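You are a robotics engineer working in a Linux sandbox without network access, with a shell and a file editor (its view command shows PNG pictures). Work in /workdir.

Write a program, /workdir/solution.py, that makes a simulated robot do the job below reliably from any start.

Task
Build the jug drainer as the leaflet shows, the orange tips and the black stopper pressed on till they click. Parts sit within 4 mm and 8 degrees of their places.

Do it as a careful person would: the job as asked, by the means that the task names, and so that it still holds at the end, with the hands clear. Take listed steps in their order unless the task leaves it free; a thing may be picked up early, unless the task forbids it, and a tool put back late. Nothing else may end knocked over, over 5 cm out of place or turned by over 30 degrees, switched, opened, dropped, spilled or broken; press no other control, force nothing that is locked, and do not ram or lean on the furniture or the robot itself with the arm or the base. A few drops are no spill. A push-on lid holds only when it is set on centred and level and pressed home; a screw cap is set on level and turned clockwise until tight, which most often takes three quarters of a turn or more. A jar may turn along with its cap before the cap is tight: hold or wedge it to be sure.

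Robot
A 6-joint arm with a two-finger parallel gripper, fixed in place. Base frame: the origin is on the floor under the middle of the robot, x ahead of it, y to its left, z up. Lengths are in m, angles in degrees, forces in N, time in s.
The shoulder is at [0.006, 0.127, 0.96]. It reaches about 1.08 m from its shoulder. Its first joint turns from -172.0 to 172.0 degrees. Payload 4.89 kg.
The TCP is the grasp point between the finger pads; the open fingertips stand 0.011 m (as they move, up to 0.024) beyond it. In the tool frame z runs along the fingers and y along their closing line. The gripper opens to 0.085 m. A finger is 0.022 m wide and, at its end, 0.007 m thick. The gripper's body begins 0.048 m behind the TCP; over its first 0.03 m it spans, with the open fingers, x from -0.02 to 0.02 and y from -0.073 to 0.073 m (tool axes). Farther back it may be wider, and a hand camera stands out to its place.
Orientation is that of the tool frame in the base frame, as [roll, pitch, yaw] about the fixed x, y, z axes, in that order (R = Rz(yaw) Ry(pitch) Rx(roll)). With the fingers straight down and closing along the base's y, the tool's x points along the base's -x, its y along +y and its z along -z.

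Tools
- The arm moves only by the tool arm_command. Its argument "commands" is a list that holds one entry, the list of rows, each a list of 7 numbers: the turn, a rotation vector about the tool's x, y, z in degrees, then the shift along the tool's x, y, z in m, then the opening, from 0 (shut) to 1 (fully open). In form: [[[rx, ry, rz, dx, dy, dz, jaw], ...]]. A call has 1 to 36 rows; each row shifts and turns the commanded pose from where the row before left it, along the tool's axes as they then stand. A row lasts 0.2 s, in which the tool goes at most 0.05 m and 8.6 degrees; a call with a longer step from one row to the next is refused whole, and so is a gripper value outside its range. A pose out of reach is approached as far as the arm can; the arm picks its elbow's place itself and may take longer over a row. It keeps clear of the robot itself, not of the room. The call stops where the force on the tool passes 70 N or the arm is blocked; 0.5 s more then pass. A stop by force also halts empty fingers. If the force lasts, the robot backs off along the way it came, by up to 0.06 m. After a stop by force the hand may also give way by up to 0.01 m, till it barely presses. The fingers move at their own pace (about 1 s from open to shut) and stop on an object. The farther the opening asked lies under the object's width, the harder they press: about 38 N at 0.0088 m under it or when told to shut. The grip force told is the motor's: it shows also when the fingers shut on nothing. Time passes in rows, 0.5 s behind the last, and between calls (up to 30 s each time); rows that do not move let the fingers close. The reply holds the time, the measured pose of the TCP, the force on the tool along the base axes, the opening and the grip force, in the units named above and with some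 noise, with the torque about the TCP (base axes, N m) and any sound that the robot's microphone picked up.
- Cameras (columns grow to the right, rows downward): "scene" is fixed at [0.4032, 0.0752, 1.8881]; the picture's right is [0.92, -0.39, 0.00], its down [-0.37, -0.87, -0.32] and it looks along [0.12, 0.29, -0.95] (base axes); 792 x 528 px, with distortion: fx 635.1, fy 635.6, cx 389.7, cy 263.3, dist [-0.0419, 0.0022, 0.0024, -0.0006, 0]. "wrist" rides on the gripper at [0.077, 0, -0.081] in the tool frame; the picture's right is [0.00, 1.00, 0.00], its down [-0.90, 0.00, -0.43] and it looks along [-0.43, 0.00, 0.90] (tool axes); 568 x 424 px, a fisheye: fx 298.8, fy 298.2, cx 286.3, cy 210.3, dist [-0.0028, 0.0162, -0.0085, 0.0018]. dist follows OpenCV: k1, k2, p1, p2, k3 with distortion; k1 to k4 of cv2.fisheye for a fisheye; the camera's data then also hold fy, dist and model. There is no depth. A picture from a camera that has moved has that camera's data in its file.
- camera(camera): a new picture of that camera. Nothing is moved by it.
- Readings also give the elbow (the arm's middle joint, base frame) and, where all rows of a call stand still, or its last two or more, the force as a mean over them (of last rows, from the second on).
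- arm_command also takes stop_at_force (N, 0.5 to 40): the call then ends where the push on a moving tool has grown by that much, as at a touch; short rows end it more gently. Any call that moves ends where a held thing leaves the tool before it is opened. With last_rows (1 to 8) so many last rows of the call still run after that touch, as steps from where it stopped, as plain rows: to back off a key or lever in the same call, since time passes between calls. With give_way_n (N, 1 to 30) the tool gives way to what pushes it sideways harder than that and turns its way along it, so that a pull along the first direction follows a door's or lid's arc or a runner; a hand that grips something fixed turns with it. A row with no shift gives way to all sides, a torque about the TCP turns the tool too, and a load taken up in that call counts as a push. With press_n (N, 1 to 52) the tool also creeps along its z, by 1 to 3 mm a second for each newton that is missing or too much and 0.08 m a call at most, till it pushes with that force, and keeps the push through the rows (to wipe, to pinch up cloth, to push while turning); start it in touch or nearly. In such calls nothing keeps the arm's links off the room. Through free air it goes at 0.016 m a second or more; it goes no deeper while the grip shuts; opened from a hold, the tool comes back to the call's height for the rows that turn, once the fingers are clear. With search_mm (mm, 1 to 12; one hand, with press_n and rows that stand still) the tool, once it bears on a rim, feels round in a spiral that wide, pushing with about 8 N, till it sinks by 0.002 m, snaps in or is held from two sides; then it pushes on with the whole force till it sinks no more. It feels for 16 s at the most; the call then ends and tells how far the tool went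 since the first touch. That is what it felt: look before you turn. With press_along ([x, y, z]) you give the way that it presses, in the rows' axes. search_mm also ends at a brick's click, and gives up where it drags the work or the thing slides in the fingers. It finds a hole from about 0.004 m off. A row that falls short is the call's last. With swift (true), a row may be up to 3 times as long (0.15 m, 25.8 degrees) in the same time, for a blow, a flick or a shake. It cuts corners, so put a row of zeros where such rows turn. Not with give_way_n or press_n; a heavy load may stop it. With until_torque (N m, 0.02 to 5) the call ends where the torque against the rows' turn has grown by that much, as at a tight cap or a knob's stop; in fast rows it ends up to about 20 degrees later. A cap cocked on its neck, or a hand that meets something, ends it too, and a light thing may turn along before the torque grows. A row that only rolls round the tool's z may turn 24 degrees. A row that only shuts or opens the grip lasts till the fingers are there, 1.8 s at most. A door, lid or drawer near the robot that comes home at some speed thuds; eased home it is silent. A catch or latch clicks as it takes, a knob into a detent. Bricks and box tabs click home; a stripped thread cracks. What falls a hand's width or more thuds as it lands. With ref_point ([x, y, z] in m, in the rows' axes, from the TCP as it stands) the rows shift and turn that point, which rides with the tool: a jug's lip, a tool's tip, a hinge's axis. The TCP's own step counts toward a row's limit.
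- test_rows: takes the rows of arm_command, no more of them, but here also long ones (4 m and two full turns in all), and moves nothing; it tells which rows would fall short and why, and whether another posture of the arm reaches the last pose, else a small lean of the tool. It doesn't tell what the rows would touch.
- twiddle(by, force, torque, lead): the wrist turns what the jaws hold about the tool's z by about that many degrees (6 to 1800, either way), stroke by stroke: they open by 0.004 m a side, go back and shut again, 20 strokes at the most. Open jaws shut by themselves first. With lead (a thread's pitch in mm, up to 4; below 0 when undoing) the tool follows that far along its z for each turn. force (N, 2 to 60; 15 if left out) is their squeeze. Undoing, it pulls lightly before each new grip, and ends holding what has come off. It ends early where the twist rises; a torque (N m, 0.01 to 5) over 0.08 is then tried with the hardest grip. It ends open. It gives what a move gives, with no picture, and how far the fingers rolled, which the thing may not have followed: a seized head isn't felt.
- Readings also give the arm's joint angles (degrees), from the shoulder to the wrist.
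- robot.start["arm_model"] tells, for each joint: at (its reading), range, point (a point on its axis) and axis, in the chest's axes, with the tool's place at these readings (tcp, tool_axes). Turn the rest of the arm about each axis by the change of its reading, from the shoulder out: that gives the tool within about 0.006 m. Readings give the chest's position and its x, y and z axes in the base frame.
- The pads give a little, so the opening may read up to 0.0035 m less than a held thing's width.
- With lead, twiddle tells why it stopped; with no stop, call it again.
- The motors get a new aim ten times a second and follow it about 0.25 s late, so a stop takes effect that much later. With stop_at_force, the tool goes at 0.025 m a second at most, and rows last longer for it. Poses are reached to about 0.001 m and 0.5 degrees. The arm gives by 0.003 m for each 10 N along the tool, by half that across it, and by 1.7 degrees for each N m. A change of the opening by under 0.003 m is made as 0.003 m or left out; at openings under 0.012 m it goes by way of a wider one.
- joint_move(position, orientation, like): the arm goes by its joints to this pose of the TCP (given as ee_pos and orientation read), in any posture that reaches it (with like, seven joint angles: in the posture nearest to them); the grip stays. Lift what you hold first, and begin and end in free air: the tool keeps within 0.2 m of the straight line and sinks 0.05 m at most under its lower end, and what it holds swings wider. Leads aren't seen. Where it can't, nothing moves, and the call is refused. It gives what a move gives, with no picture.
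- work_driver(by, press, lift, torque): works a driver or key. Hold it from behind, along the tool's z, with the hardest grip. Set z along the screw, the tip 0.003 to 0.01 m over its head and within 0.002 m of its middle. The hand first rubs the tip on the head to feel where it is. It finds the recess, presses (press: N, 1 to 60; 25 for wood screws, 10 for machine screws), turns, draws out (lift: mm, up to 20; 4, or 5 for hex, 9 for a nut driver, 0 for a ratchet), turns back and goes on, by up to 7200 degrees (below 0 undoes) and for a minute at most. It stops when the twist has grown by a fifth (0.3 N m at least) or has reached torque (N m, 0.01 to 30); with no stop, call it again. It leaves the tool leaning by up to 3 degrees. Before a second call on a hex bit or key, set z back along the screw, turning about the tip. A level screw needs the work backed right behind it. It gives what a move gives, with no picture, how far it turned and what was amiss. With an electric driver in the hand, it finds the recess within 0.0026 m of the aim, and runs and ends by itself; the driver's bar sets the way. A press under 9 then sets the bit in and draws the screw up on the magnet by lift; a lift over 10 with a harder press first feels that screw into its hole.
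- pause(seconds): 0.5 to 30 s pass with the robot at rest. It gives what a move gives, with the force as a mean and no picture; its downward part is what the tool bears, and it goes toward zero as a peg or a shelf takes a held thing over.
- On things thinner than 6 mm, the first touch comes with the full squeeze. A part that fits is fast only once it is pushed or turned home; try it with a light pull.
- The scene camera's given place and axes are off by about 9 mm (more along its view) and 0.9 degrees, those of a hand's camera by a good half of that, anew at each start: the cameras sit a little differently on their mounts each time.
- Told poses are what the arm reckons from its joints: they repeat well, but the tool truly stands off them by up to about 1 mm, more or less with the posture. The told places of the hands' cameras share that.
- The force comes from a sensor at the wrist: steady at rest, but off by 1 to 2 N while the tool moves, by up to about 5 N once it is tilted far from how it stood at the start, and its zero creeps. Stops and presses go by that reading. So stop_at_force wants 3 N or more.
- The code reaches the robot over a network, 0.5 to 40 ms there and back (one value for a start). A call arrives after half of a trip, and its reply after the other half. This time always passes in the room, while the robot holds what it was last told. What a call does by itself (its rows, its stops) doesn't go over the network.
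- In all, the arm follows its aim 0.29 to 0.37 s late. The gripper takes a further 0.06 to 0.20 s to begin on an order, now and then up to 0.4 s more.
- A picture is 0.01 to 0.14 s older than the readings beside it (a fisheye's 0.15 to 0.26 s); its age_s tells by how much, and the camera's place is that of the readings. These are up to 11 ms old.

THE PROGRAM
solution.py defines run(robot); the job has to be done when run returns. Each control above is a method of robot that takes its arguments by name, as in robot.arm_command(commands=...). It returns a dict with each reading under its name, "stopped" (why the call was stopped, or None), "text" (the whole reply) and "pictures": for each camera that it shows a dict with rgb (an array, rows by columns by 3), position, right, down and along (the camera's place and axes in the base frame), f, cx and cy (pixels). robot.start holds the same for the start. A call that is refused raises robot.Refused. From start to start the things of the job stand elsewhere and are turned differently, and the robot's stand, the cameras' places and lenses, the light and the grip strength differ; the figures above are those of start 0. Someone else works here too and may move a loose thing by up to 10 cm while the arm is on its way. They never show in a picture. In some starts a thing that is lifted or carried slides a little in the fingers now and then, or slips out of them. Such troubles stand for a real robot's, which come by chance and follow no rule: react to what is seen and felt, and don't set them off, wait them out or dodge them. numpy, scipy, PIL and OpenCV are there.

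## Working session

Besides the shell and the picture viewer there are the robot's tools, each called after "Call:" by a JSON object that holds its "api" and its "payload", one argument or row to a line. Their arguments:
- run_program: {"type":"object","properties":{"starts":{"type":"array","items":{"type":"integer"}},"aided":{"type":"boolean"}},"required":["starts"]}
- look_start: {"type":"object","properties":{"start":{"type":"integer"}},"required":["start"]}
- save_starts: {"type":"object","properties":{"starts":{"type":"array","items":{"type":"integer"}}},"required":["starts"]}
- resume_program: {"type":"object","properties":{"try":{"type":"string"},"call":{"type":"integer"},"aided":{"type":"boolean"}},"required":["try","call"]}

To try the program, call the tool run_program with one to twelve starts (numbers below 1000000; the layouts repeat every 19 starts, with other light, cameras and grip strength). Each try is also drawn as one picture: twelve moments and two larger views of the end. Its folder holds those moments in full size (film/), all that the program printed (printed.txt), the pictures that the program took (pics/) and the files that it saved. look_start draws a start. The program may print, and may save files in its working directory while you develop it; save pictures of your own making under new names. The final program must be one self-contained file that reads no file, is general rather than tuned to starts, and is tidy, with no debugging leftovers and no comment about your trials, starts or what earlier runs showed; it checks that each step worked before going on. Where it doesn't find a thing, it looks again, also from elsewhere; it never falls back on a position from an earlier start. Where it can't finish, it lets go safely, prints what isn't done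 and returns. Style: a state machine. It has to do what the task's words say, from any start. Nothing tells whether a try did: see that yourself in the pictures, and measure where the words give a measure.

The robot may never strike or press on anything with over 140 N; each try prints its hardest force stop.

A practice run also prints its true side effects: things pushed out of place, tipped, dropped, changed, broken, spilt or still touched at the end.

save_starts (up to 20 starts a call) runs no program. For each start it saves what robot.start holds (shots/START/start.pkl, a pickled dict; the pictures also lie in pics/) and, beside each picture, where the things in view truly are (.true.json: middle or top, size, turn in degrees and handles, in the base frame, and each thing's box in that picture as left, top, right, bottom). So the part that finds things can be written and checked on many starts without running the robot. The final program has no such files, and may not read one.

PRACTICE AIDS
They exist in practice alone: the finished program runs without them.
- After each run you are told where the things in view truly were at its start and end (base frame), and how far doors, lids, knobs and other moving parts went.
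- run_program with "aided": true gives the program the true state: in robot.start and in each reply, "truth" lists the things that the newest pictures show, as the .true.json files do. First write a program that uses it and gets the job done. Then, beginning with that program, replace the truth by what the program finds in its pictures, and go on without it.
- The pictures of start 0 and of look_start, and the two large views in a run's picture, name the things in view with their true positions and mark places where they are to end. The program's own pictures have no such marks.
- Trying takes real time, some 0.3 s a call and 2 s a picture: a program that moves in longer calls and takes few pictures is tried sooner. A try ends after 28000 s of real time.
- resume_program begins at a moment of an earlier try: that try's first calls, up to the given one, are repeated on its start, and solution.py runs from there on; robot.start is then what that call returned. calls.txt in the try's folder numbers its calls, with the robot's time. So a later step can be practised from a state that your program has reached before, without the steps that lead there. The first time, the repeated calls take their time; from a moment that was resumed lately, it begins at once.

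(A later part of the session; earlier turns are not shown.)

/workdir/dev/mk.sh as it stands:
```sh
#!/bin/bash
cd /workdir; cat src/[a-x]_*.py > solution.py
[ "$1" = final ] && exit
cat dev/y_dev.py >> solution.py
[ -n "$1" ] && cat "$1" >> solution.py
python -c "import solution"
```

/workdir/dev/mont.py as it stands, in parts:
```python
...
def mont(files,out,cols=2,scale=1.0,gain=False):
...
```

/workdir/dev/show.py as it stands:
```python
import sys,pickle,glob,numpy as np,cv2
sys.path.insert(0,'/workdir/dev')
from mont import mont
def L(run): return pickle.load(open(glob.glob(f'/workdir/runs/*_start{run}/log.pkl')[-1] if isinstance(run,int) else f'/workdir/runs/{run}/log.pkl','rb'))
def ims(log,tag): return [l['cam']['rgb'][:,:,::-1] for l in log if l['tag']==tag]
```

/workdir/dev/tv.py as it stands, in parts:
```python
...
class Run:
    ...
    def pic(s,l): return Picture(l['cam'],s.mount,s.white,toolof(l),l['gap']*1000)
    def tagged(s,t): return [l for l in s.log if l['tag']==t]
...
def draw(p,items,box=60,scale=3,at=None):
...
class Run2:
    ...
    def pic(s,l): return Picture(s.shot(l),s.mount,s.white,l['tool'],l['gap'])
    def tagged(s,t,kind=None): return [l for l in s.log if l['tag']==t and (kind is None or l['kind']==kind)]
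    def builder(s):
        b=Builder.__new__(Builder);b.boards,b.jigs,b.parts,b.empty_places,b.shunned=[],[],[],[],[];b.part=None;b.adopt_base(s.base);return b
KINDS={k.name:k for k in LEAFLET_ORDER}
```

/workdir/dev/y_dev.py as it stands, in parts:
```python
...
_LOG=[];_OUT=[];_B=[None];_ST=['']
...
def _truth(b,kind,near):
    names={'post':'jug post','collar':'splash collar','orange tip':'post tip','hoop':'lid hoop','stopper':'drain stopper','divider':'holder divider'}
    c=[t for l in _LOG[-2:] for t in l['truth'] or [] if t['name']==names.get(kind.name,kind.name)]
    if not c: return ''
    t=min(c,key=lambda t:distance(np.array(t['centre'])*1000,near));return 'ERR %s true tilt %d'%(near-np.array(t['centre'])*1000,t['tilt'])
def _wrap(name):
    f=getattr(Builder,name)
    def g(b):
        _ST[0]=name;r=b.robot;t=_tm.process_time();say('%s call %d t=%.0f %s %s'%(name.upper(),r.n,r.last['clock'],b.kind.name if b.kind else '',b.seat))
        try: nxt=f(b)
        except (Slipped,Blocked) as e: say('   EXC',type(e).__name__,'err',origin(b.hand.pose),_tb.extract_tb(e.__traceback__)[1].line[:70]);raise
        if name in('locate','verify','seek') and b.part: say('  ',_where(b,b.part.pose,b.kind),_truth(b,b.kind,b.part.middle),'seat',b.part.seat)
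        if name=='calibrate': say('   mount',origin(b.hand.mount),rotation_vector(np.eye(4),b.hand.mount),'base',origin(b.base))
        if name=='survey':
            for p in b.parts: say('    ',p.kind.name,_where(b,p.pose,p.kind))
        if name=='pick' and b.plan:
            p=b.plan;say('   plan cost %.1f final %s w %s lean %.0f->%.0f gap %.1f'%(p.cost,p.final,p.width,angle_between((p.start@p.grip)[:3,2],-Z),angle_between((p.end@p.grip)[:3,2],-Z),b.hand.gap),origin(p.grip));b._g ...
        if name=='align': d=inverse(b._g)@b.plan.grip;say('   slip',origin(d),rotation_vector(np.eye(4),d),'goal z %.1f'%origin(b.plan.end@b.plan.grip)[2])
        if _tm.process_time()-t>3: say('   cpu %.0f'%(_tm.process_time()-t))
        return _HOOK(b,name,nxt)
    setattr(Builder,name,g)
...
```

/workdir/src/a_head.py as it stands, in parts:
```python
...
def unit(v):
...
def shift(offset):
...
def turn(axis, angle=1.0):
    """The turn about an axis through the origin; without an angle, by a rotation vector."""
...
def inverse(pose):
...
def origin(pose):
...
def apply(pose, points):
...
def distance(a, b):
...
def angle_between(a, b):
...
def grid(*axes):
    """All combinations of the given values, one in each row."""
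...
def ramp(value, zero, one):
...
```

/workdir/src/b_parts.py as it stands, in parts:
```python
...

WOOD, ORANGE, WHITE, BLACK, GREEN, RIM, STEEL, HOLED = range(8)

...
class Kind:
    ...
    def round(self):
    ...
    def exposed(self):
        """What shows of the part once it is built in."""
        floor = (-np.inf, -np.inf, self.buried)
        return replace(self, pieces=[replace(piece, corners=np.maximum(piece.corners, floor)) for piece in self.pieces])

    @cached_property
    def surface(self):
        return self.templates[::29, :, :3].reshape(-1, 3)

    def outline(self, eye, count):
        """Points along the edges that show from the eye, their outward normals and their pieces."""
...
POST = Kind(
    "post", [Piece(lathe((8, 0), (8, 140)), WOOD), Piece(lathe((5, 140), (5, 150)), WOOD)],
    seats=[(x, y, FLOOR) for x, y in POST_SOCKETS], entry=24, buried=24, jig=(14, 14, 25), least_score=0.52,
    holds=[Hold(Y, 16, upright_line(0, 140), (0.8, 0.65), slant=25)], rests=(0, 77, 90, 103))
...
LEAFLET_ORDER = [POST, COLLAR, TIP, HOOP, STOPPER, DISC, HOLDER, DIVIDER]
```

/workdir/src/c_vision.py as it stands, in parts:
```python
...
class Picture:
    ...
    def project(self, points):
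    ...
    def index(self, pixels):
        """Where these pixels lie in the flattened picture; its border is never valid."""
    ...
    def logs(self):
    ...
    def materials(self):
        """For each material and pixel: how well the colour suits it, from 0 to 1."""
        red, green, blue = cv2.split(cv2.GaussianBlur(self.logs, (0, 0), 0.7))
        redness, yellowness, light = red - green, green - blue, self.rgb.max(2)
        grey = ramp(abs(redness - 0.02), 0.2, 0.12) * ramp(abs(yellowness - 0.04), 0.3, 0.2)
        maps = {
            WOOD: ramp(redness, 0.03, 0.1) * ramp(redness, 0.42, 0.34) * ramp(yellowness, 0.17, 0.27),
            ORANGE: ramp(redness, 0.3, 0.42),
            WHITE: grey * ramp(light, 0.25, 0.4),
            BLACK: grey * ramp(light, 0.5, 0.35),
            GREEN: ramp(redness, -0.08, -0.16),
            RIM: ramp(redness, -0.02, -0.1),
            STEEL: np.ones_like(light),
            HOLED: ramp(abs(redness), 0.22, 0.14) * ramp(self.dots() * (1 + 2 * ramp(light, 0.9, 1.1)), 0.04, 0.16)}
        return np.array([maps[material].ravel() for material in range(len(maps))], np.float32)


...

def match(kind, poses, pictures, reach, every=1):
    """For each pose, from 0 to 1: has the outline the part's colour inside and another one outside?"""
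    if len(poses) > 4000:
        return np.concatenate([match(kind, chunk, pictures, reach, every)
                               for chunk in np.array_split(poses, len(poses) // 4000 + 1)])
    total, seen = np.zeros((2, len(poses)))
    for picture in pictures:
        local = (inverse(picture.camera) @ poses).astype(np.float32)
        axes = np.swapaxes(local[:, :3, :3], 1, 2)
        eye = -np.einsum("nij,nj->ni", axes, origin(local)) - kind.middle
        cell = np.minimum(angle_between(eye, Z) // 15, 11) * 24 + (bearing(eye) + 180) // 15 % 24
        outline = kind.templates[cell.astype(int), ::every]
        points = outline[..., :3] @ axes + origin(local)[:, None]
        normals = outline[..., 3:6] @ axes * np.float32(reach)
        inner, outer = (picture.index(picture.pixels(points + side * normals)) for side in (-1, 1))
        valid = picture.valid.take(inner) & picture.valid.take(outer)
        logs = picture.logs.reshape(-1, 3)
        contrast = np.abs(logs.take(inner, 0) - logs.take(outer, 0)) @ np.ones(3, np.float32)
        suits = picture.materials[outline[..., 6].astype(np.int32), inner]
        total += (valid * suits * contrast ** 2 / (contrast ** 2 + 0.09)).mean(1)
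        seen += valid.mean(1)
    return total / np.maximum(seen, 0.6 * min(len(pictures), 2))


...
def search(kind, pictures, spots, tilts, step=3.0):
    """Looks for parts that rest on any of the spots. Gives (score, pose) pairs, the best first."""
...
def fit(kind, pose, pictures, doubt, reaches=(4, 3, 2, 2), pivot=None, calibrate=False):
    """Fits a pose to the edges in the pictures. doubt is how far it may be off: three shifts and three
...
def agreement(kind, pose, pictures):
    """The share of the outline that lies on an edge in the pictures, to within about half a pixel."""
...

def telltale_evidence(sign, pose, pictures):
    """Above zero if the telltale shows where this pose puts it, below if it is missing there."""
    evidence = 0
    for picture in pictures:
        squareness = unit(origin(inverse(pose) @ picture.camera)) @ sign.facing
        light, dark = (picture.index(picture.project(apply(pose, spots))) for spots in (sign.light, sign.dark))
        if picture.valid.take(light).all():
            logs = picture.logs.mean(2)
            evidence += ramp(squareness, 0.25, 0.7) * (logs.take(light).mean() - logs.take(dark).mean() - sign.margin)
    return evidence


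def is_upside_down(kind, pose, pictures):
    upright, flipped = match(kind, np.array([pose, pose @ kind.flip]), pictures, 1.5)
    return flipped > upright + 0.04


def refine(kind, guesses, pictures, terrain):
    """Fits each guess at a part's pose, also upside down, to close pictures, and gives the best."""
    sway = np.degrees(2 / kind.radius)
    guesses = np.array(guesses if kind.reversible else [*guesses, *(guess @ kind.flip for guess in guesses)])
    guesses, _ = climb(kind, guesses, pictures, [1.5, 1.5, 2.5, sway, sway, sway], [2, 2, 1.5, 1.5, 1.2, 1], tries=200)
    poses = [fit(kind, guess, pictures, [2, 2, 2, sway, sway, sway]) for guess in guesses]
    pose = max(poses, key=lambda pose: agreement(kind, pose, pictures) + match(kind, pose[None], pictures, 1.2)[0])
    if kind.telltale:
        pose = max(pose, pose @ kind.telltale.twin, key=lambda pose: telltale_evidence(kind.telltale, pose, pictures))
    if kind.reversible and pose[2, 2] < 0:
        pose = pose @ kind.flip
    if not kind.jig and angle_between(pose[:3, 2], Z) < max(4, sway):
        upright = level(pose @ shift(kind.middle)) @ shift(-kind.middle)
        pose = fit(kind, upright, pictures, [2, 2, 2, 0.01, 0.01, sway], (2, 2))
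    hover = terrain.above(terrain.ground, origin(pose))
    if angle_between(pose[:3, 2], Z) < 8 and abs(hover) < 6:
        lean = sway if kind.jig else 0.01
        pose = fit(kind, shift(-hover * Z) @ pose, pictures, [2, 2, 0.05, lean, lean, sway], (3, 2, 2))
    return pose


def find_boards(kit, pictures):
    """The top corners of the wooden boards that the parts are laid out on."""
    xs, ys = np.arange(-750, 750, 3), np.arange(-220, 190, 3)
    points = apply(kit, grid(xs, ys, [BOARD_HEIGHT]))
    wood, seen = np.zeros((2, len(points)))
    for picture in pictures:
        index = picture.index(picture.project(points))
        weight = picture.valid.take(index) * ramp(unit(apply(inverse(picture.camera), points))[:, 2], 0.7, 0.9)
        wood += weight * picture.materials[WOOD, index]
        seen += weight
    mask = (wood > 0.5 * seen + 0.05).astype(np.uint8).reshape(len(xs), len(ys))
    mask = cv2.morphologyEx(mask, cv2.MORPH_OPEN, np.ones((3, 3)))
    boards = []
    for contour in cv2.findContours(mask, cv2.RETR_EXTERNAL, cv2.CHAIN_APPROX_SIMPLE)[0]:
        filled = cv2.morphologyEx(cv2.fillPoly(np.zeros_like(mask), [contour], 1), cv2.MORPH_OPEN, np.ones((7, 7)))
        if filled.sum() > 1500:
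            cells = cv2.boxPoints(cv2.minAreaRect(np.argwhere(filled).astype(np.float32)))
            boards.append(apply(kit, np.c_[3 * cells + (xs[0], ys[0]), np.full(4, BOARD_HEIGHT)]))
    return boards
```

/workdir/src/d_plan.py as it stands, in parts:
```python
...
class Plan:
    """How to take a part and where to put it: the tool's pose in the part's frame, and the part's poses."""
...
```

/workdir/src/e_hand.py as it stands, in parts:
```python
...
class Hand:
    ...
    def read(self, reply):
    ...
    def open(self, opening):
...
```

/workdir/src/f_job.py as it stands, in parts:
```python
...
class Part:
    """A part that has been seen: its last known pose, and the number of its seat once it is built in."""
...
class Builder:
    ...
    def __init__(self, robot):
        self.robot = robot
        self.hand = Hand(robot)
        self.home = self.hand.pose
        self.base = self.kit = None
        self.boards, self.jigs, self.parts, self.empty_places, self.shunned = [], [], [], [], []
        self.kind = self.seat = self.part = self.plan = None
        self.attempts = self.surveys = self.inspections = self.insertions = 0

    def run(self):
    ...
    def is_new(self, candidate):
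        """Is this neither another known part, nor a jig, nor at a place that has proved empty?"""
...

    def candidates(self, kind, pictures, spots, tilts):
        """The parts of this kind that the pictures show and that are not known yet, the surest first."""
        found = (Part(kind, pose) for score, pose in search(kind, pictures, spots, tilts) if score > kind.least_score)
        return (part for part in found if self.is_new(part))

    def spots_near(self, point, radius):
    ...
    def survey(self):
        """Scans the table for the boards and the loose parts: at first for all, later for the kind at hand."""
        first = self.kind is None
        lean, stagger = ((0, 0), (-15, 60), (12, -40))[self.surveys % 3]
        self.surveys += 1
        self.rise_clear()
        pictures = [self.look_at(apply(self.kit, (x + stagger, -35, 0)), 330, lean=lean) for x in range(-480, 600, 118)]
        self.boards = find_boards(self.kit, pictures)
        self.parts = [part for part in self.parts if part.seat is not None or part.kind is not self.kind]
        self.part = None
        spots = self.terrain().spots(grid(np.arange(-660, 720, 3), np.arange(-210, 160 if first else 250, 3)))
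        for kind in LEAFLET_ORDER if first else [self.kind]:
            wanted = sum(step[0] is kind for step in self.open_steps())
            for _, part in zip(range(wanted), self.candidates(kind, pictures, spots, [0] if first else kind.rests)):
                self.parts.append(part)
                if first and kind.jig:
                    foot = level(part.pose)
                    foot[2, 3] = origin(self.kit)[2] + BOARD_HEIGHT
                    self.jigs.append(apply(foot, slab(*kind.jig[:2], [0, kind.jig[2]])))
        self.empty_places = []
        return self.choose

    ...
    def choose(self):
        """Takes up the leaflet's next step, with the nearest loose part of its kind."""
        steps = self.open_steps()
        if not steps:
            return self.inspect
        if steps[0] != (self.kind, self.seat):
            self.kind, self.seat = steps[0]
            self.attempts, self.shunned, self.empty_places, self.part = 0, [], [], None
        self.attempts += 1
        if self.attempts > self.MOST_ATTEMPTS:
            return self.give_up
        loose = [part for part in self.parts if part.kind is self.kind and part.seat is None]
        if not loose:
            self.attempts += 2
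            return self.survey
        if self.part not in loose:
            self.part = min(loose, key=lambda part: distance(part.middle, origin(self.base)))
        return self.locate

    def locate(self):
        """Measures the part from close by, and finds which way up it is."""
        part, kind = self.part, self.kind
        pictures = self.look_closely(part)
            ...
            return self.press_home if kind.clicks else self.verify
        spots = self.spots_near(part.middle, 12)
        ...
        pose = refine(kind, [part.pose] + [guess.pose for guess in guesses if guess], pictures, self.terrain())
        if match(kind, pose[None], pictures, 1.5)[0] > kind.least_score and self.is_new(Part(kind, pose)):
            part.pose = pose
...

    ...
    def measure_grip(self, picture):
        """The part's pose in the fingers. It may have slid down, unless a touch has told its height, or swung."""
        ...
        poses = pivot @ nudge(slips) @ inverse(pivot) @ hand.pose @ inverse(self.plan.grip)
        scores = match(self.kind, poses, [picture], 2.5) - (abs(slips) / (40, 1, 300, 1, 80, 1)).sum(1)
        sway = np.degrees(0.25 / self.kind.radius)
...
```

```bash
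cd /workdir; export OMP_NUM_THREADS=1 OPENBLAS_NUM_THREADS=1; cat > dev/t9.py <<'E'
exec(open('/workdir/dev/tv.py').read())
ims=[]
r=Run2('012_start5')
for l in [r.tagged('verify')[0],r.tagged('verify')[4],[l for l in r.tagged('locate') if l['call']>107][0]]:
    p=r.pic(l);T=l['pose'];ims.append(draw(p,[(POST,T)],box=100,scale=2))
for name,i in (('012_start3',0),('012_start5',0),('012_start5',3)):
    r=Run2(name);l=r.tagged('align')[i];p=r.pic(l);T=l['tool']@inverse(l['grip'])
    ims.append(draw(p,[(POST,T)],box=50,scale=4,at=apply(T,(0,0,10))))
for name,i in (('012_start3',0),('012_start5',0),('012_start5',3)):
    r=Run2(name);l=r.tagged('align')[i];p=r.pic(l);T=l['tool']@inverse(l['grip'])
    p.rgb=np.dstack([p.materials[WOOD].reshape(p.valid.shape)]*3)
    ims.append(draw(p,[(POST,T)],box=100,scale=2,at=apply(T,(0,0,60))))
mont(ims,'view/a.png',3)
E
python dev/t9.py
```

```text
(no output)
```

View /workdir/view/a.png

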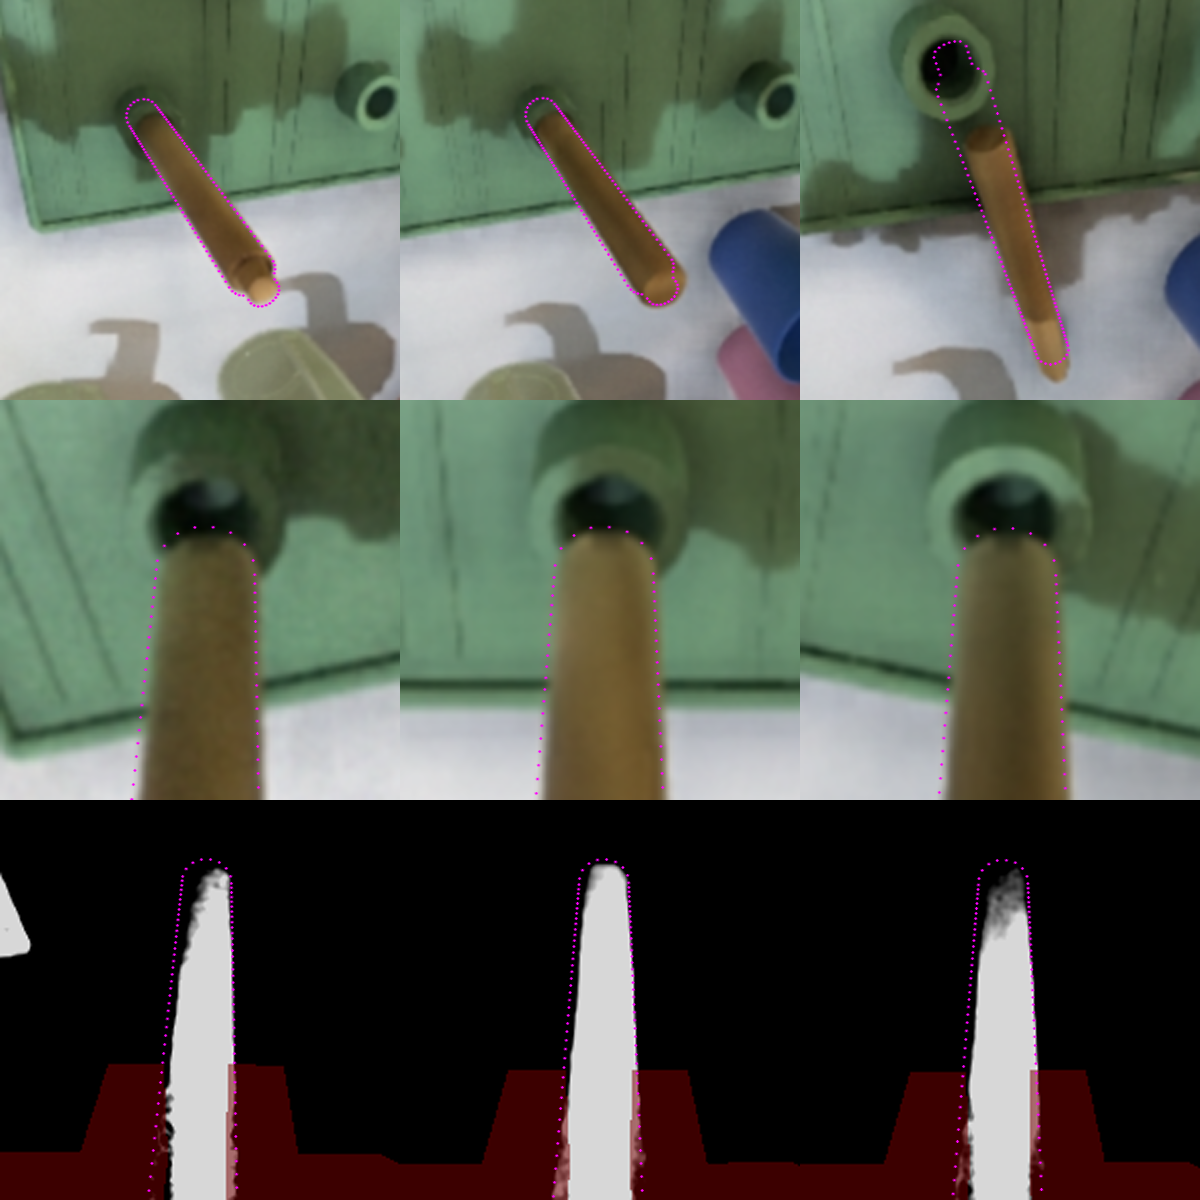

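```bash
cd /workdir; export OMP_NUM_THREADS=1 OPENBLAS_NUM_THREADS=1; cat > dev/t9.py <<'E'
exec(open('/workdir/dev/tv.py').read())
for name in ['012_start3','012_start5','012_start6','012_start9']:
    r=Run2(name)
    for l in r.tagged('align')[:1]+r.tagged('align')[3:4]:
        p=r.pic(l);T=l['tool']@inverse(l['grip'])
        def col(P):
            v=p.logs.reshape(-1,3)[p.index(p.project(P))];return np.c_[v[:,0]-v[:,1],v[:,1]-v[:,2]]
        toward=unit((origin(p.camera)-origin(T))*(1,1,0));side=np.cross(Z,toward)
        c=col(origin(T)+toward*5+side*np.array([-6,0,6,-6,0,6])[:,None]+Z*np.array([3,3,3,30,30,30])[:,None])
        g=col(apply(l['base'],grid(np.arange(-160,160,7),np.arange(-20,90,7),[20])));g=g[g[:,0]<0]
        print(name,'post',c[:,0],c[:,1],'green',np.percentile(g[:,0],[5,50,90,97]),np.percentile(g[:,1],[5,50,95]))
E
python dev/t9.py; grep -h mount runs/012*/o.txt
```

```text
012_start3 post [ 0.05  0.03 -0.12  0.13  0.12 -0.07] [0.35 0.41 0.28 0.44 0.45 0.28] green [-0.3  -0.23 -0.17 -0.16] [0.15 0.24 0.34]
012_start5 post [ 0.07  0.1  -0.08  0.17  0.15  0.02] [0.41 0.42 0.29 0.47 0.47 0.25] green [-0.3  -0.25 -0.17 -0.16] [0.17 0.24 0.35]
012_start5 post [ 0.02  0.02 -0.07  0.12  0.07 -0.02] [0.37 0.36 0.26 0.43 0.42 0.28] green [-0.28 -0.24 -0.16 -0.15] [0.14 0.22 0.34]
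012_start6 post [ 0.06  0.06 -0.18  0.16  0.13 -0.04] [0.42 0.47 0.25 0.53 0.44 0.31] green [-0.31 -0.25 -0.18 -0.17] [0.16 0.24 0.36]
012_start9 post [ 0.05  0.07 -0.1   0.13  0.14  0.03] [0.41 0.4  0.25 0.42 0.44 0.32] green [-0.29 -0.24 -0.17 -0.16] [0.16 0.22 0.34]
   mount [ 4.8 -1.6  1.7] [ 0.  -0.3 -0.3] base [372.7 435.3 710.1]
   mount [ 3.  -3.2  3.4] [0.6 0.2 0.3] base [424.3 492.1 710.4]
   mount [ 6.7 -4.4 -4.9] [ 0.  -0.2 -0.4] base [418.1 492.3 710.3]
   mount [ 2.2 -1.5  1.9] [-0.3  0.5  0.2] base [502.2 573.1 710.2]
```

```bash
cd /workdir; export OMP_NUM_THREADS=1 OPENBLAS_NUM_THREADS=1; python - <<'E'
p='src/b_parts.py';s=open(p).read()
s=s.replace("WOOD, ORANGE, WHITE, BLACK, GREEN, RIM, STEEL, HOLED = range(8)","BOARD, WOOD, ORANGE, WHITE, BLACK, GREEN, RIM, STEEL, HOLED = range(9)")
s=s.replace('''        return replace(self, pieces=[replace(piece, corners=np.maximum(piece.corners, floor)) for piece in self.pieces])
''','''        return replace(self, pieces=[replace(piece, corners=np.maximum(piece.corners, floor)) for piece in self.pieces])

    @cached_property
    def inverted(self):
        solid = [piece for piece in self.pieces if piece.facing is None]
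        return replace(self, pieces=[replace(piece, corners=apply(self.flip, piece.corners)) for piece in solid])
''')
open(p,'w').write(s)
p='src/c_vision.py';s=open(p).read()
s=s.replace('''            WOOD: ramp(redness, 0.03, 0.1) * ramp(redness, 0.42, 0.34) * ramp(yellowness, 0.17, 0.27),
''','''            BOARD: tan * ramp(redness, 0.03, 0.1),
            WOOD: tan * ramp(redness, -0.14, -0.05),
''').replace('''        maps = {''','''        tan = ramp(redness, 0.42, 0.34) * ramp(yellowness, 0.17, 0.27)
        maps = {''').replace("picture.materials[WOOD, index]","picture.materials[BOARD, index]")
s=s.replace('''    upright, flipped = match(kind, np.array([pose, pose @ kind.flip]), pictures, 1.5)
    return flipped > upright + 0.04
''','''    """Does a part in its seat look more like one that is in the wrong way up?"""
    right, wrong = (likeness(shape.exposed, fit(shape.exposed, pose, pictures, [1, 1, 1, 1, 1, 1]), pictures)
                    for shape in (kind, kind.inverted))
    return wrong > right + 0.04
''')
s=s.replace('''def telltale_evidence(''','''def likeness(kind, pose, pictures):
    return agreement(kind, pose, pictures) + match(kind, pose[None], pictures, 1.2)[0]


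def telltale_evidence(''').replace("key=lambda pose: agreement(kind, pose, pictures) + match(kind, pose[None], pictures, 1.2)[0])","key=lambda pose: likeness(kind, pose, pictures))")
open(p,'w').write(s)
p='dev/y_dev.py';s=open(p).read()
s=s.replace("def _wrap(name):",'''def _snap(b):
    import copy
    d={k:v for k,v in vars(b).items() if k not in('robot','hand','parts','part','kind','plan','_g')}
    d['parts']=[dict(vars(p),kind=p.kind.name) for p in b.parts];d['part']=b.parts.index(b.part) if b.part in b.parts else None
    d['kind']=b.kind and b.kind.name;d['plan']=b.plan and vars(b.plan);d['hand']={k:v for k,v in vars(b.hand).items() if k!='robot'}
    return copy.deepcopy(d)
def _restore(b,d):
    import copy
    d=copy.deepcopy(d);K={k.name:k for k in LEAFLET_ORDER};vars(b.hand).update(d.pop('hand'));vars(b).update(d)
    b.parts=[Part(**dict(p,kind=K[p['kind']])) for p in d['parts']];b.part=None if d['part'] is None else b.parts[d['part']]
    b.kind=K.get(d['kind']);b.plan=d['plan'] and Plan(**d['plan']);b._g=b.plan and b.plan.grip
def _wrap(name):''')
s=s.replace("        try: nxt=f(b)\n","        _LOG.append(dict(tag='state',name=name,call=r.n,snap=_snap(b),truth=None))\n        try: nxt=f(b)\n")
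s=s.replace("for l in _LOG[-2:] for t in","for l in [l for l in _LOG if l['tag']!='state'][-2:] for t in")
open(p,'w').write(s)
E
cat > dev/t9.py <<'E'
exec(open('/workdir/dev/tv.py').read())
for name in ['012_start3','012_start5','012_start6','012_start9']:
    r=Run2(name);ls=r.tagged('align');b=r.builder();b.hand=type('H',(),{})();b.insertions=0
    for i,l in enumerate(ls):
        if i and l['call']-ls[i-1]['call']<4: continue
        p=r.pic(l);k=b.kind=KINDS[l['kind']];b.hand.pose=l['tool'];T=l['tool']@inverse(l['grip'])
        out=[]
        for sl,ti in((0,0),(10,0),(0,4),(0,-4)):
            pv=l['tool']@shift(10*Z)
            b.plan=Plan(0,inverse(shift(sl*Z)@pv@turn(Y,ti)@inverse(pv)@T)@l['tool'],0,0,0,0);U=b.measure_grip(p)
            out.append('%s %.1f'%(origin(U)-origin(T),angle_between(U[:3,2],T[:3,2])))
        print(name,l['call'],*out,sep=' | ')
    ls=r.tagged('verify')
    for a,c in zip(ls[::2],ls[1::2]):
        ps=[r.pic(a),r.pic(c)];T=a['pose'];print('   verify',a['call'],[likeness(s.exposed,fit(s.exposed,T,ps,[1]*6),ps).round(2) for s in (POST,POST.inverted)],match(POST.exposed,T[None],ps,1.5),[(t['tilt']) for t in a['truth'] if t['name']=='jug post' and distance(np.array(t['centre'])*1000,apply(T,POST.middle))<5])
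E
python dev/t9.py
```

```text
012_start3 | 51 | [  6.45   4.9  -12.09] 4.4 | [ 2.19  2.05 -4.87] 1.7 | [  6.43   4.89 -12.07] 4.4 | [  6.44   4.91 -12.09] 4.4
   verify 63 [np.float64(0.17), np.float64(0.17)] [0.01] []
012_start5 | 51 | [  3.99   4.33 -11.94] 3.1 | [ 0.58  1.1  -3.45] 0.7 | [  3.99   4.33 -11.95] 3.1 | [  5.27   5.54 -13.52] 4.1
012_start5 | 82 | [  3.24   6.01 -11.71] 3.6 | [ 0.77  2.   -3.36] 1.2 | [  3.24   6.01 -11.71] 3.6 | [  3.72   6.81 -13.38] 4.1
012_start5 | 123 | [  2.26   0.25 -12.03] 1.1 | [-2.65  0.29  5.42] 1.4 | [  2.26   0.25 -12.03] 1.1 | [  8.11   0.06 -12.61] 4.0
012_start5 | 152 | [  3.66   6.42 -13.55] 3.9 | [ 0.43  1.12 -3.36] 0.6 | [  3.66   6.42 -13.55] 3.9 | [  3.66   6.42 -13.55] 3.9
   verify 65 [np.float64(1.55), np.float64(1.32)] [0.68] [0]
   verify 94 [np.float64(0.23), np.float64(0.22)] [0.04] []
   verify 135 [np.float64(1.6), np.float64(1.69)] [0.81] [180]
   verify 166 [np.float64(0.21), np.float64(0.19)] [0.02] []
012_start6 | 51 | [  3.89   4.38 -13.27] 3.1 | [ 1.26  1.76 -3.42] 1.2 | [  3.88   4.37 -13.21] 3.1 | [  5.28   5.76 -13.32] 4.1
   verify 65 [np.float64(0.19), np.float64(0.17)] [0.03] []
012_start9 | 51 | [  3.13   3.68 -13.28] 2.5 | [-0.05  0.41 -3.41] 0.2 | [  3.13   3.69 -13.28] 2.5 | [  5.5    5.89 -14.67] 4.3
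   verify 63 [np.float64(0.25), np.float64(0.25)] [0.06] []
```

```bash
cd /workdir; export OMP_NUM_THREADS=1 OPENBLAS_NUM_THREADS=1; python - <<'E'
p='src/c_vision.py';s=open(p).read()
s=s.replace('''def match(kind, poses, pictures, reach, every=1):
    """For each pose, from 0 to 1: has the outline the part's colour inside and another one outside?"""''','''def match(kind, poses, pictures, reach, every=1, shown=0.6):
    """For each pose, from 0 to 1: has the outline the part's colour inside and another one outside?
    It scores less where a smaller share of the outline than shown is in sight."""''')
s=s.replace("match(kind, chunk, pictures, reach, every)","match(kind, chunk, pictures, reach, every, shown)").replace("0.6 * min(len(pictures), 2))","shown * min(len(pictures), 2))")
open(p,'w').write(s)
p='src/f_job.py';s=open(p).read()
s=s.replace("match(self.kind, poses, [picture], 2.5) -","match(self.kind, poses, [picture], 2.5, shown=0.15) -")
open(p,'w').write(s)
E
python dev/t9.py | grep -v verify
```

```text
012_start3 | 51 | [0.78 1.01 0.04] 0.6 | [-0.88 -0.31  6.98] 0.5 | [0.77 1.   0.03] 0.6 | [ 4.34  3.46 -4.42] 3.0
012_start5 | 51 | [-0.02  0.49  0.1 ] 0.2 | [-1.47 -1.08  8.47] 1.1 | [-0.68 -0.21  0.09] 0.4 | [ 2.99  3.37 -4.55] 2.4
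012_start5 | 82 | [-0.29  0.23  1.47] 0.2 | [-0.28  0.16  5.5 ] 0.1 | [-0.56 -0.26  1.7 ] 0.3 | [  3.72   6.81 -13.38] 4.1
012_start5 | 123 | [  2.26   0.25 -12.03] 1.1 | [-8.37  0.18 11.46] 4.5 | [  2.26   0.25 -12.03] 1.1 | [  8.11   0.06 -12.61] 4.0
012_start5 | 152 | [-0.1   0.26  0.08] 0.1 | [-1.44 -2.07 10.03] 1.5 | [-0.93 -1.13  1.6 ] 0.8 | [  3.66   6.42 -13.55] 3.9
012_start6 | 51 | [ 0.05  0.46 -1.41] 0.2 | [-0.16  0.19  5.47] 0.1 | [-0.63 -0.26  0.05] 0.4 | [2.54 3.   0.02] 2.1
012_start9 | 51 | [ 0.89  1.41 -1.59] 0.9 | [-0.32  0.12  2.47] 0.1 | [-1.38 -1.    0.01] 0.9 | [ 1.64  2.18 -1.53] 1.4
```

```bash
cd /workdir; export OMP_NUM_THREADS=1 OPENBLAS_NUM_THREADS=1; cat > dev/t10.py <<'E'
exec(open('/workdir/dev/tv.py').read())
ims=[]
for name,n in [('012_start3',0),('012_start5',0),('012_start5',1),('012_start6',0),('012_start9',0)]:
    r=Run2(name);b=r.builder();b.boards=find_boards(b.kit,[r.pic(l) for l in r.tagged('survey')[:10]])
    ls=r.tagged('seek')[3*n:3*n+3];ps=[r.pic(l) for l in ls];place=apply(ls[0]['pose'],POST.middle)
    t=[t for l in ls for t in l['truth'] if t['name']=='jug post' and 20<t['tilt']<160][0];c=np.array(t['centre'])*1000
    spots=b.spots_near(place,170);t0=time.time();f=search(POST,ps,spots,POST.rests)
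    print(name,apply(inverse(b.kit),c),t['tilt'],'%.0fs'%(time.time()-t0),['%.2f d%.0f t%.0f'%(s,distance(apply(T,POST.middle),c),angle_between(T[:3,2],Z)) for s,T in f[:8]])
    ims.append(draw(ps[1],[(POST,f[0][1])],box=100,scale=2,at=c))
mont(ims,'view/a.png',3)
E
python dev/t10.py
```

```text
012_start3 [ 61.97 136.01  22.91] 104 7s ['0.86 d1 t105', '0.86 d1 t105', '0.77 d2 t74', '0.77 d280 t88', '0.77 d283 t88', '0.77 d280 t107', '0.75 d276 t104', '0.75 d279 t91']
012_start5 [-33.69 135.28  22.58] 104 7s ['0.88 d1 t106', '0.88 d1 t106', '0.81 d5 t73', '0.81 d3 t107', '0.81 d192 t5', '0.80 d3 t73', '0.78 d192 t4', '0.73 d10 t74']
012_start5 [-77.71 159.    19.58] 102 6s ['0.84 d159 t4', '0.82 d158 t3', '0.78 d1 t103', '0.72 d6 t105', '0.72 d4 t75', '0.71 d5 t75', '0.68 d4 t109', '0.67 d4 t74']
012_start6 [128.27 140.57  22.68] 104 7s ['0.86 d2 t105', '0.86 d1 t104', '0.85 d2 t105', '0.85 d1 t105', '0.85 d2 t104', '0.79 d4 t74', '0.79 d4 t75', '0.77 d3 t74']
012_start9 [ 91.16 122.34  27.82] 109 6s ['0.84 d2 t110', '0.78 d4 t69', '0.75 d6 t111', '0.74 d3 t109', '0.73 d7 t70', '0.72 d7 t69', '0.70 d11 t71', '0.70 d206 t88']
```

View /workdir/view/a.png

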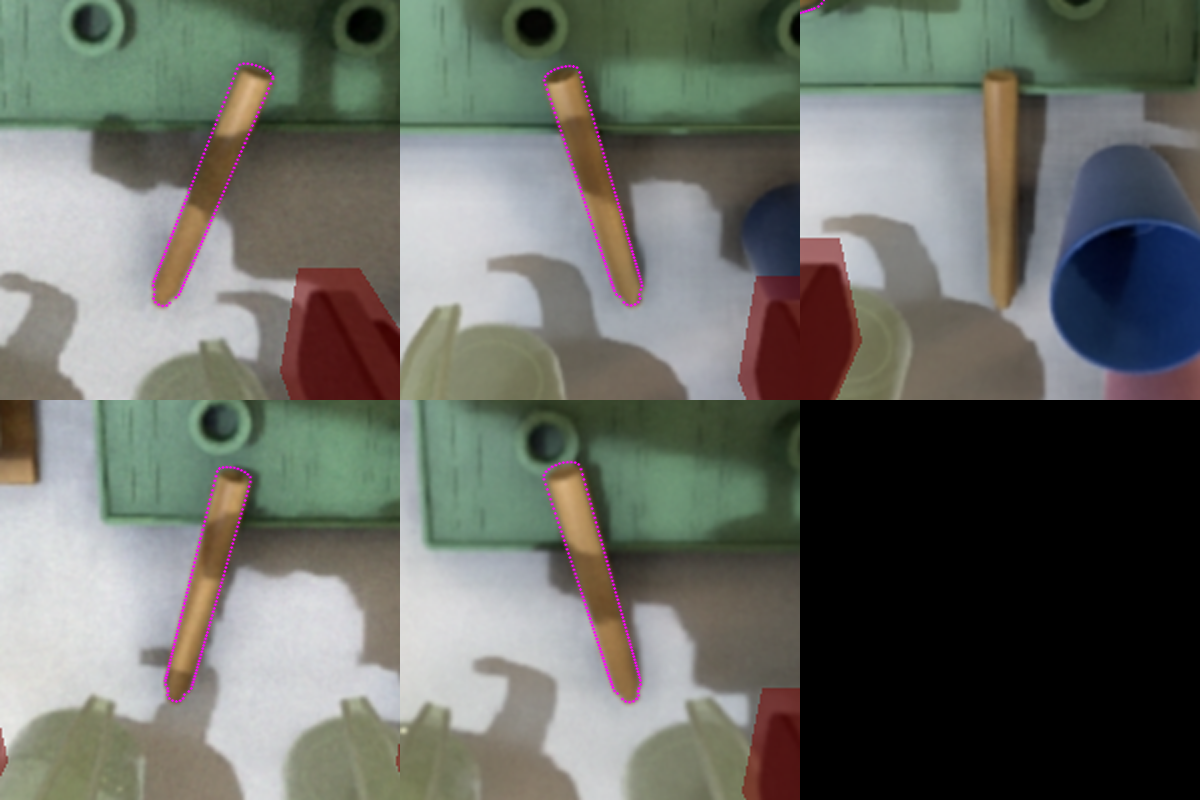

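```bash
cd /workdir; export OMP_NUM_THREADS=1 OPENBLAS_NUM_THREADS=1; cat > dev/t10.py <<'E'
exec(open('/workdir/dev/tv.py').read())
ims=[]
for name,n in [('012_start3',0),('012_start3',2),('012_start5',0),('012_start5',1),('012_start5',2),('012_start6',0),('012_start6',2),('012_start9',0),('012_start9',2)][int(sys.argv[1])::2]:
    r=Run2(name);b=r.builder();old=[r.pic(l) for l in r.tagged('survey')[:10]];b.boards=find_boards(b.kit,old)
    ls=r.tagged('seek')[3*n:3*n+3];ps=[r.pic(l) for l in ls];place=apply(ls[0]['pose'],POST.middle)
    t=[t for l in r.log if l['call']>ls[0]['call']-10 for t in l['truth'] if t['name']=='jug post' and 20<t['tilt']<160][0];c=np.array(t['centre'])*1000
    spots=b.spots_near(place,170);t0=time.time();f=search(POST,ps,spots,POST.rests)[:14];P=np.array([T for s,T in f])
    bef=match(POST,P,old,2.5);ag=[agreement(POST,fit(POST,T,ps,[2,2,2,2,2,2]),ps) for T in P]
    print(name,['%d/%d/%d d%.0f'%(100*s,100*o,100*a,distance(apply(T,POST.middle),c)) for (s,T),o,a in zip(f,bef,ag)])
E
python dev/t10.py 0 & python dev/t10.py 1; wait
```

```text
012_start3 ['58/48/41 d227', '56/44/40 d227', '53/51/25 d323', '47/31/25 d286', '46/30/27 d286', '45/39/15 d296', '45/29/29 d285', '45/29/24 d287', '45/32/17 d291', '45/32/26 d294', '45/40/18 d288', '45/30/27 d286', '44/33/16 d296', '44/37/15 d297']
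012_start5 ['84/0/65 d159', '81/0/64 d158', '77/0/75 d1', '72/0/67 d6', '71/0/66 d4', '71/0/66 d5', '68/1/74 d4', '66/0/60 d4', '63/36/43 d268', '62/41/43 d254', '62/35/45 d267', '59/50/39 d236', '59/40/42 d248', '58/47/41 d246']
012_start6 ['85/0/70 d2', '85/0/69 d1', '85/0/69 d2', '84/0/69 d1', '84/0/69 d2', '79/0/62 d4', '78/0/63 d4', '77/0/62 d3', '72/50/43 d177', '71/39/48 d223', '69/40/44 d221', '69/0/62 d11', '69/25/31 d260', '68/31/37 d243']
012_start9 ['84/0/74 d2', '77/0/65 d4', '75/0/67 d6', '74/0/74 d3', '72/0/69 d7', '72/0/69 d7', '69/0/67 d11', '69/45/45 d206', '69/46/45 d206', '68/45/42 d196', '67/0/66 d9', '67/47/42 d206', '66/46/42 d205', '66/40/43 d252']
012_start3 ['86/0/66 d1', '85/0/66 d1', '77/0/58 d2', '76/31/43 d280', '76/28/40 d283', '76/31/40 d280', '75/27/35 d276', '74/29/39 d279', '74/26/37 d277', '74/27/37 d276', '73/28/33 d278', '73/27/33 d277', '72/48/42 d206', '71/40/41 d241']
012_start5 ['88/1/76 d1', '87/1/76 d1', '81/1/66 d5', '81/1/67 d3', '80/0/58 d192', '80/0/66 d3', '78/0/59 d192', '72/0/69 d10', '70/0/76 d7', '70/0/59 d191', '68/0/59 d190', '67/0/67 d12', '64/0/61 d7', '63/0/64 d11']
012_start5 ['66/67/49 d343', '63/63/47 d342', '61/56/46 d359', '60/58/45 d354', '59/58/42 d420', '58/56/44 d358', '58/55/44 d356', '58/56/44 d380', '58/56/44 d381', '53/53/41 d389', '53/53/40 d414', '52/51/39 d235', '51/45/38 d218', '51/49/39 d247']
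012_start6 ['63/53/44 d299', '62/57/44 d298', '60/58/50 d297', '59/57/50 d296', '59/55/50 d299', '55/47/49 d313', '54/50/49 d304', '54/53/49 d311', '54/51/48 d308', '54/48/48 d352', '53/49/47 d344', '53/53/41 d206', '53/48/47 d323', '52/47/45 d350']
012_start9 ['50/30/25 d295', '48/45/21 d327', '47/19/16 d290', '43/31/16 d340', '43/30/20 d317', '42/34/14 d348', '41/30/19 d318', '41/34/20 d339', '41/36/10 d297', '40/33/17 d348', '40/34/17 d320', '40/37/11 d297', '40/37/20 d359', '40/38/18 d359']
```

```bash
cd /workdir; export OMP_NUM_THREADS=1 OPENBLAS_NUM_THREADS=1; python - <<'E'
p='src/f_job.py';s=open(p).read()
s=s.replace('''        found = (Part(kind, pose) for score, pose in search(kind, pictures, spots, tilts) if score > kind.least_score)
        return (part for part in found if self.is_new(part))
''','''        found = [(score, Part(kind, pose)) for score, pose in search(kind, pictures, spots, tilts) if score > kind.least_score]
        found = sorted(((score - self.staleness(part), part) for score, part in found), key=lambda pair: -pair[0])
        return (part for score, part in found if score > kind.least_score and self.is_new(part))
''')
s=s.replace('''    def candidates(''','''    def staleness(self, candidate):
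        """Once a part has been taken from its place, what looked like it elsewhere from the start is not it."""
        if self.source is None or distance(candidate.middle, self.source) < candidate.kind.radius:
            return 0
        return 0.7 * match(candidate.kind, candidate.pose[None], self.first_pictures, 2.5)[0]

    def candidates(''')
s=s.replace("self.kind = self.seat = self.part = self.plan = None","self.kind = self.seat = self.part = self.plan = self.source = self.first_pictures = None")
s=s.replace("        self.boards = find_boards(self.kit, pictures)\n","        self.first_pictures = self.first_pictures or pictures\n        self.boards = find_boards(self.kit, pictures)\n")
s=s.replace("self.attempts, self.shunned, self.empty_places, self.part = 0, [], [], None","self.attempts, self.shunned, self.empty_places, self.part, self.source = 0, [], [], None, None")
s=s.replace('''        if match(kind, pose[None], pictures, 1.5)[0] > kind.least_score and self.is_new(Part(kind, pose)):''','''        found = Part(kind, pose)
        if match(kind, pose[None], pictures, 1.5)[0] - self.staleness(found) > kind.least_score and self.is_new(found):''')
s=s.replace("        self.insertions = 0\n        plan.grip =","        self.insertions, self.source = 0, part.middle if self.source is None else self.source\n        plan.grip =")
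open(p,'w').write(s)
p='dev/y_dev.py';s=open(p).read()
s=s.replace("'plan','_g')","'plan','_g','first_pictures')")
open(p,'w').write(s)
p='dev/tv.py';s=open(p).read()
s=s.replace("b.part=None;b.adopt_base","b.part=None;b.source=None;b.adopt_base")
open(p,'w').write(s)
E
dev/mk.sh
```

```text
(no output)
```

Call:
{"api": "run_program", "payload": {
  "starts": [3,5,6,9],
  "aided": true
}}

```text
start 3: the program ran to its end; ended at 1173 s after 643 calls; force stops 0; side effects: none; picture: runs/013_start3/film.png
truly, at the start (base frame, m): jug drainer base middle [0.373, 0.435, 0.732], turned -40.0 degrees; jug post middle [0.109, 0.812, 0.794], turned -143.0 degrees; splash collar middle [0.053, 0.77, 0.724], turned -143.0 degrees; lid hoop middle [0.594, 0.156, 0.764], turned 135.0 degrees; jug post middle [0.161, 0.743, 0.794], turned -143.0 degrees; splash collar middle [0.105, 0.701, 0.724], turned -143.0 degrees; lid hoop middle [0.552, 0.198, 0.764], turned 135.0 degrees; jug post middle [0.213, 0.675, 0.794], turned -143.0 degrees; splash collar middle [0.157, 0.633, 0.724], turned -143.0 degrees; lid hoop middle [0.509, 0.24, 0.764], turned 135.0 degrees; drain disc middle [0.687, 0.067, 0.728], turned 177.0 degrees; spoon holder middle [0.593, 0.307, 0.754], turned 45.0 degrees; holder divider middle [0.657, 0.243, 0.764], turned 135.0 degrees; post tip middle [-0.006, 0.725, 0.73], turned -143.0 degrees; post tip middle [0.046, 0.657, 0.73], turned -143.0 degrees; post tip middle [0.098, 0.588, 0.73], turned -143.0 degrees
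truly, at the end (base frame, m): jug drainer base middle [0.372, 0.435, 0.732], turned -40.0 degrees; jug post middle [0.31, 0.545, 0.805], turned -152.0 degrees; splash collar middle [0.31, 0.545, 0.759], turned -146.0 degrees; lid hoop middle [0.275, 0.446, 0.775], turned 140.0 degrees; jug post middle [0.401, 0.47, 0.805], turned -148.0 degrees; splash collar middle [0.401, 0.469, 0.759], turned -148.0 degrees; lid hoop middle [0.245, 0.471, 0.776], turned 140.0 degrees; jug post middle [0.492, 0.394, 0.805], turned -157.0 degrees; splash collar middle [0.492, 0.394, 0.759], turned -141.0 degrees; lid hoop middle [0.218, 0.493, 0.775], turned 141.0 degrees; drain disc middle [0.329, 0.401, 0.743], turned -162.0 degrees; spoon holder middle [0.807, 0.076, 0.736], turned -30.0 degrees; holder divider middle [0.657, 0.243, 0.764], turned 135.0 degrees; post tip middle [0.31, 0.545, 0.881], turned -152.0 degrees; post tip middle [0.401, 0.47, 0.881], turned -157.0 degrees; post tip middle [0.492, 0.394, 0.881], turned -145.0 degrees
Not done: spoon holder 1, divider 1

start 5: the program ran to its end; ended at 1540 s after 773 calls; force stops 0; side effects: none; picture: runs/013_start5/film.png
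truly, at the start (base frame, m): jug drainer base middle [0.424, 0.492, 0.732], turned -45.0 degrees; jug post middle [0.143, 0.828, 0.794], turned -130.0 degrees; splash collar middle [0.098, 0.774, 0.724], turned -130.0 degrees; lid hoop middle [0.626, 0.181, 0.764], turned 124.0 degrees; jug post middle [0.209, 0.772, 0.794], turned -130.0 degrees; splash collar middle [0.164, 0.719, 0.724], turned -130.0 degrees; lid hoop middle [0.593, 0.231, 0.764], turned 124.0 degrees; jug post middle [0.275, 0.717, 0.794], turned -130.0 degrees; splash collar middle [0.23, 0.664, 0.724], turned -130.0 degrees; lid hoop middle [0.56, 0.281, 0.764], turned 124.0 degrees; drain disc middle [0.718, 0.112, 0.732], turned 120.0 degrees; spoon holder middle [0.654, 0.33, 0.754], turned 34.0 degrees; holder divider middle [0.705, 0.254, 0.764], turned 124.0 degrees; post tip middle [0.05, 0.717, 0.73], turned -130.0 degrees; post tip middle [0.116, 0.662, 0.73], turned -130.0 degrees; post tip middle [0.182, 0.607, 0.73], turned -130.0 degrees
truly, at the end (base frame, m): jug drainer base middle [0.424, 0.491, 0.732], turned -46.0 degrees; jug post middle [0.373, 0.607, 0.805], turned 149.0 degrees; splash collar middle [0.373, 0.607, 0.759], turned -132.0 degrees; lid hoop middle [0.329, 0.512, 0.775], turned 134.0 degrees; jug post middle [0.456, 0.523, 0.805], turned -139.0 degrees; splash collar middle [0.456, 0.523, 0.759], turned -132.0 degrees; lid hoop middle [0.303, 0.538, 0.775], turned 134.0 degrees; jug post middle [0.539, 0.439, 0.805], turned 135.0 degrees; splash collar middle [0.539, 0.439, 0.759], turned -146.0 degrees; lid hoop middle [0.277, 0.564, 0.775], turned 134.0 degrees; drain disc middle [0.377, 0.461, 0.743], turned 121.0 degrees; spoon holder middle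 [0.439, 0.399, 0.765], turned -46.0 degrees; holder divider middle [0.447, 0.404, 0.834], turned 136.0 degrees; post tip middle [0.373, 0.607, 0.881], turned -145.0 degrees; post tip middle [0.456, 0.523, 0.881], turned -138.0 degrees; post tip middle [0.539, 0.439, 0.881], turned -137.0 degrees
Not done: post 1, post 2, post 3, stopper 1, divider 1

start 6: the program ran to its end; ended at 1043 s after 538 calls; force stops 0; side effects: none; picture: runs/013_start6/film.png
truly, at the start (base frame, m): jug drainer base middle [0.418, 0.493, 0.732], turned -44.0 degrees; jug post middle [0.138, 0.86, 0.794], turned -135.0 degrees; splash collar middle [0.089, 0.81, 0.724], turned -135.0 degrees; lid hoop middle [0.629, 0.191, 0.764], turned 135.0 degrees; jug post middle [0.2, 0.8, 0.794], turned -135.0 degrees; splash collar middle [0.15, 0.75, 0.724], turned -135.0 degrees; lid hoop middle [0.587, 0.233, 0.764], turned 135.0 degrees; jug post middle [0.261, 0.74, 0.794], turned -135.0 degrees; splash collar middle [0.212, 0.69, 0.724], turned -135.0 degrees; lid hoop middle [0.544, 0.276, 0.764], turned 135.0 degrees; drain disc middle [0.687, 0.116, 0.732], turned -168.0 degrees; spoon holder middle [0.628, 0.342, 0.754], turned 45.0 degrees; holder divider middle [0.692, 0.278, 0.764], turned 135.0 degrees; post tip middle [0.037, 0.757, 0.73], turned -135.0 degrees; post tip middle [0.099, 0.697, 0.73], turned -135.0 degrees; post tip middle [0.16, 0.637, 0.73], turned -135.0 degrees
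truly, at the end (base frame, m): jug drainer base middle [0.418, 0.493, 0.732], turned -44.0 degrees; jug post middle [0.365, 0.607, 0.805], turned -135.0 degrees; splash collar middle [0.365, 0.608, 0.759], turned -135.0 degrees; lid hoop middle [0.629, 0.191, 0.764], turned 135.0 degrees; jug post middle [0.45, 0.525, 0.805], turned -138.0 degrees; splash collar middle [0.45, 0.525, 0.759], turned -134.0 degrees; lid hoop middle [0.587, 0.233, 0.764], turned 135.0 degrees; jug post middle [0.535, 0.443, 0.805], turned -104.0 degrees; splash collar middle [0.534, 0.443, 0.759], turned -134.0 degrees; drain disc middle [0.687, 0.116, 0.732], turned -167.0 degrees; spoon holder middle [0.628, 0.342, 0.754], turned 45.0 degrees; holder divider middle [0.692, 0.278, 0.764], turned 135.0 degrees; post tip middle [0.365, 0.607, 0.881], turned -150.0 degrees; post tip middle [0.45, 0.525, 0.881], turned -142.0 degrees; post tip middle [0.535, 0.443, 0.881], turned -148.0 degrees; drain stopper middle [0.713, 0.206, 0.728], turned 115.0 degrees
Not done: hoop 1, hoop 2, hoop 3, stopper 1, drain disc 1, spoon holder 1, divider 1

start 9: the program ran to its end; ended at 814 s after 426 calls; force stops 5, the hardest at 101 N; side effects: none; picture: runs/013_start9/film.png
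truly, at the start (base frame, m): jug drainer base middle [0.502, 0.573, 0.732], turned -45.0 degrees; jug post middle [0.215, 0.912, 0.794], turned -137.0 degrees; splash collar middle [0.164, 0.864, 0.724], turned -137.0 degrees; lid hoop middle [0.692, 0.253, 0.764], turned 138.0 degrees; jug post middle [0.274, 0.85, 0.794], turned -137.0 degrees; splash collar middle [0.223, 0.802, 0.724], turned -137.0 degrees; lid hoop middle [0.647, 0.293, 0.764], turned 138.0 degrees; jug post middle [0.333, 0.787, 0.794], turned -137.0 degrees; splash collar middle [0.282, 0.739, 0.724], turned -137.0 degrees; lid hoop middle [0.603, 0.334, 0.764], turned 138.0 degrees; drain disc middle [0.937, 0.192, 0.723], turned -165.0 degrees; spoon holder middle [0.683, 0.404, 0.754], turned 48.0 degrees; holder divider middle [0.75, 0.343, 0.764], turned 138.0 degrees; post tip middle [0.11, 0.814, 0.73], turned -137.0 degrees; post tip middle [0.169, 0.751, 0.73], turned -137.0 degrees; post tip middle [0.228, 0.688, 0.73], turned -137.0 degrees
truly, at the end (base frame, m): jug drainer base middle [0.502, 0.573, 0.732], turned -45.0 degrees; jug post middle [0.45, 0.688, 0.805], turned -135.0 degrees; splash collar middle [0.45, 0.688, 0.759], turned -135.0 degrees; lid hoop middle [0.748, 0.209, 0.764], turned 146.0 degrees; jug post middle [0.534, 0.604, 0.805], turned -138.0 degrees; splash collar middle [0.535, 0.604, 0.759], turned -154.0 degrees; lid hoop middle [0.698, 0.243, 0.764], turned 146.0 degrees; jug post middle [0.895, -0.008, 0.718], turned -27.0 degrees; splash collar middle [0.578, 0.548, 0.735], turned -158.0 degrees; lid hoop middle [0.645, 0.28, 0.764], turned 146.0 degrees; drain disc middle [0.937, 0.192, 0.723], turned -165.0 degrees; spoon holder middle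 [0.715, 0.359, 0.754], turned 56.0 degrees; holder divider middle [0.783, 0.313, 0.764], turned 146.0 degrees; post tip middle [0.11, 0.814, 0.73], turned -137.0 degrees; post tip middle [0.169, 0.751, 0.73], turned -137.0 degrees; post tip middle [0.621, 0.52, 0.765], turned -101.0 degrees
Not done: orange tip 1, orange tip 2, orange tip 3, hoop 1, hoop 2, hoop 3, stopper 1, drain disc 1, spoon holder 1, divider 1
```

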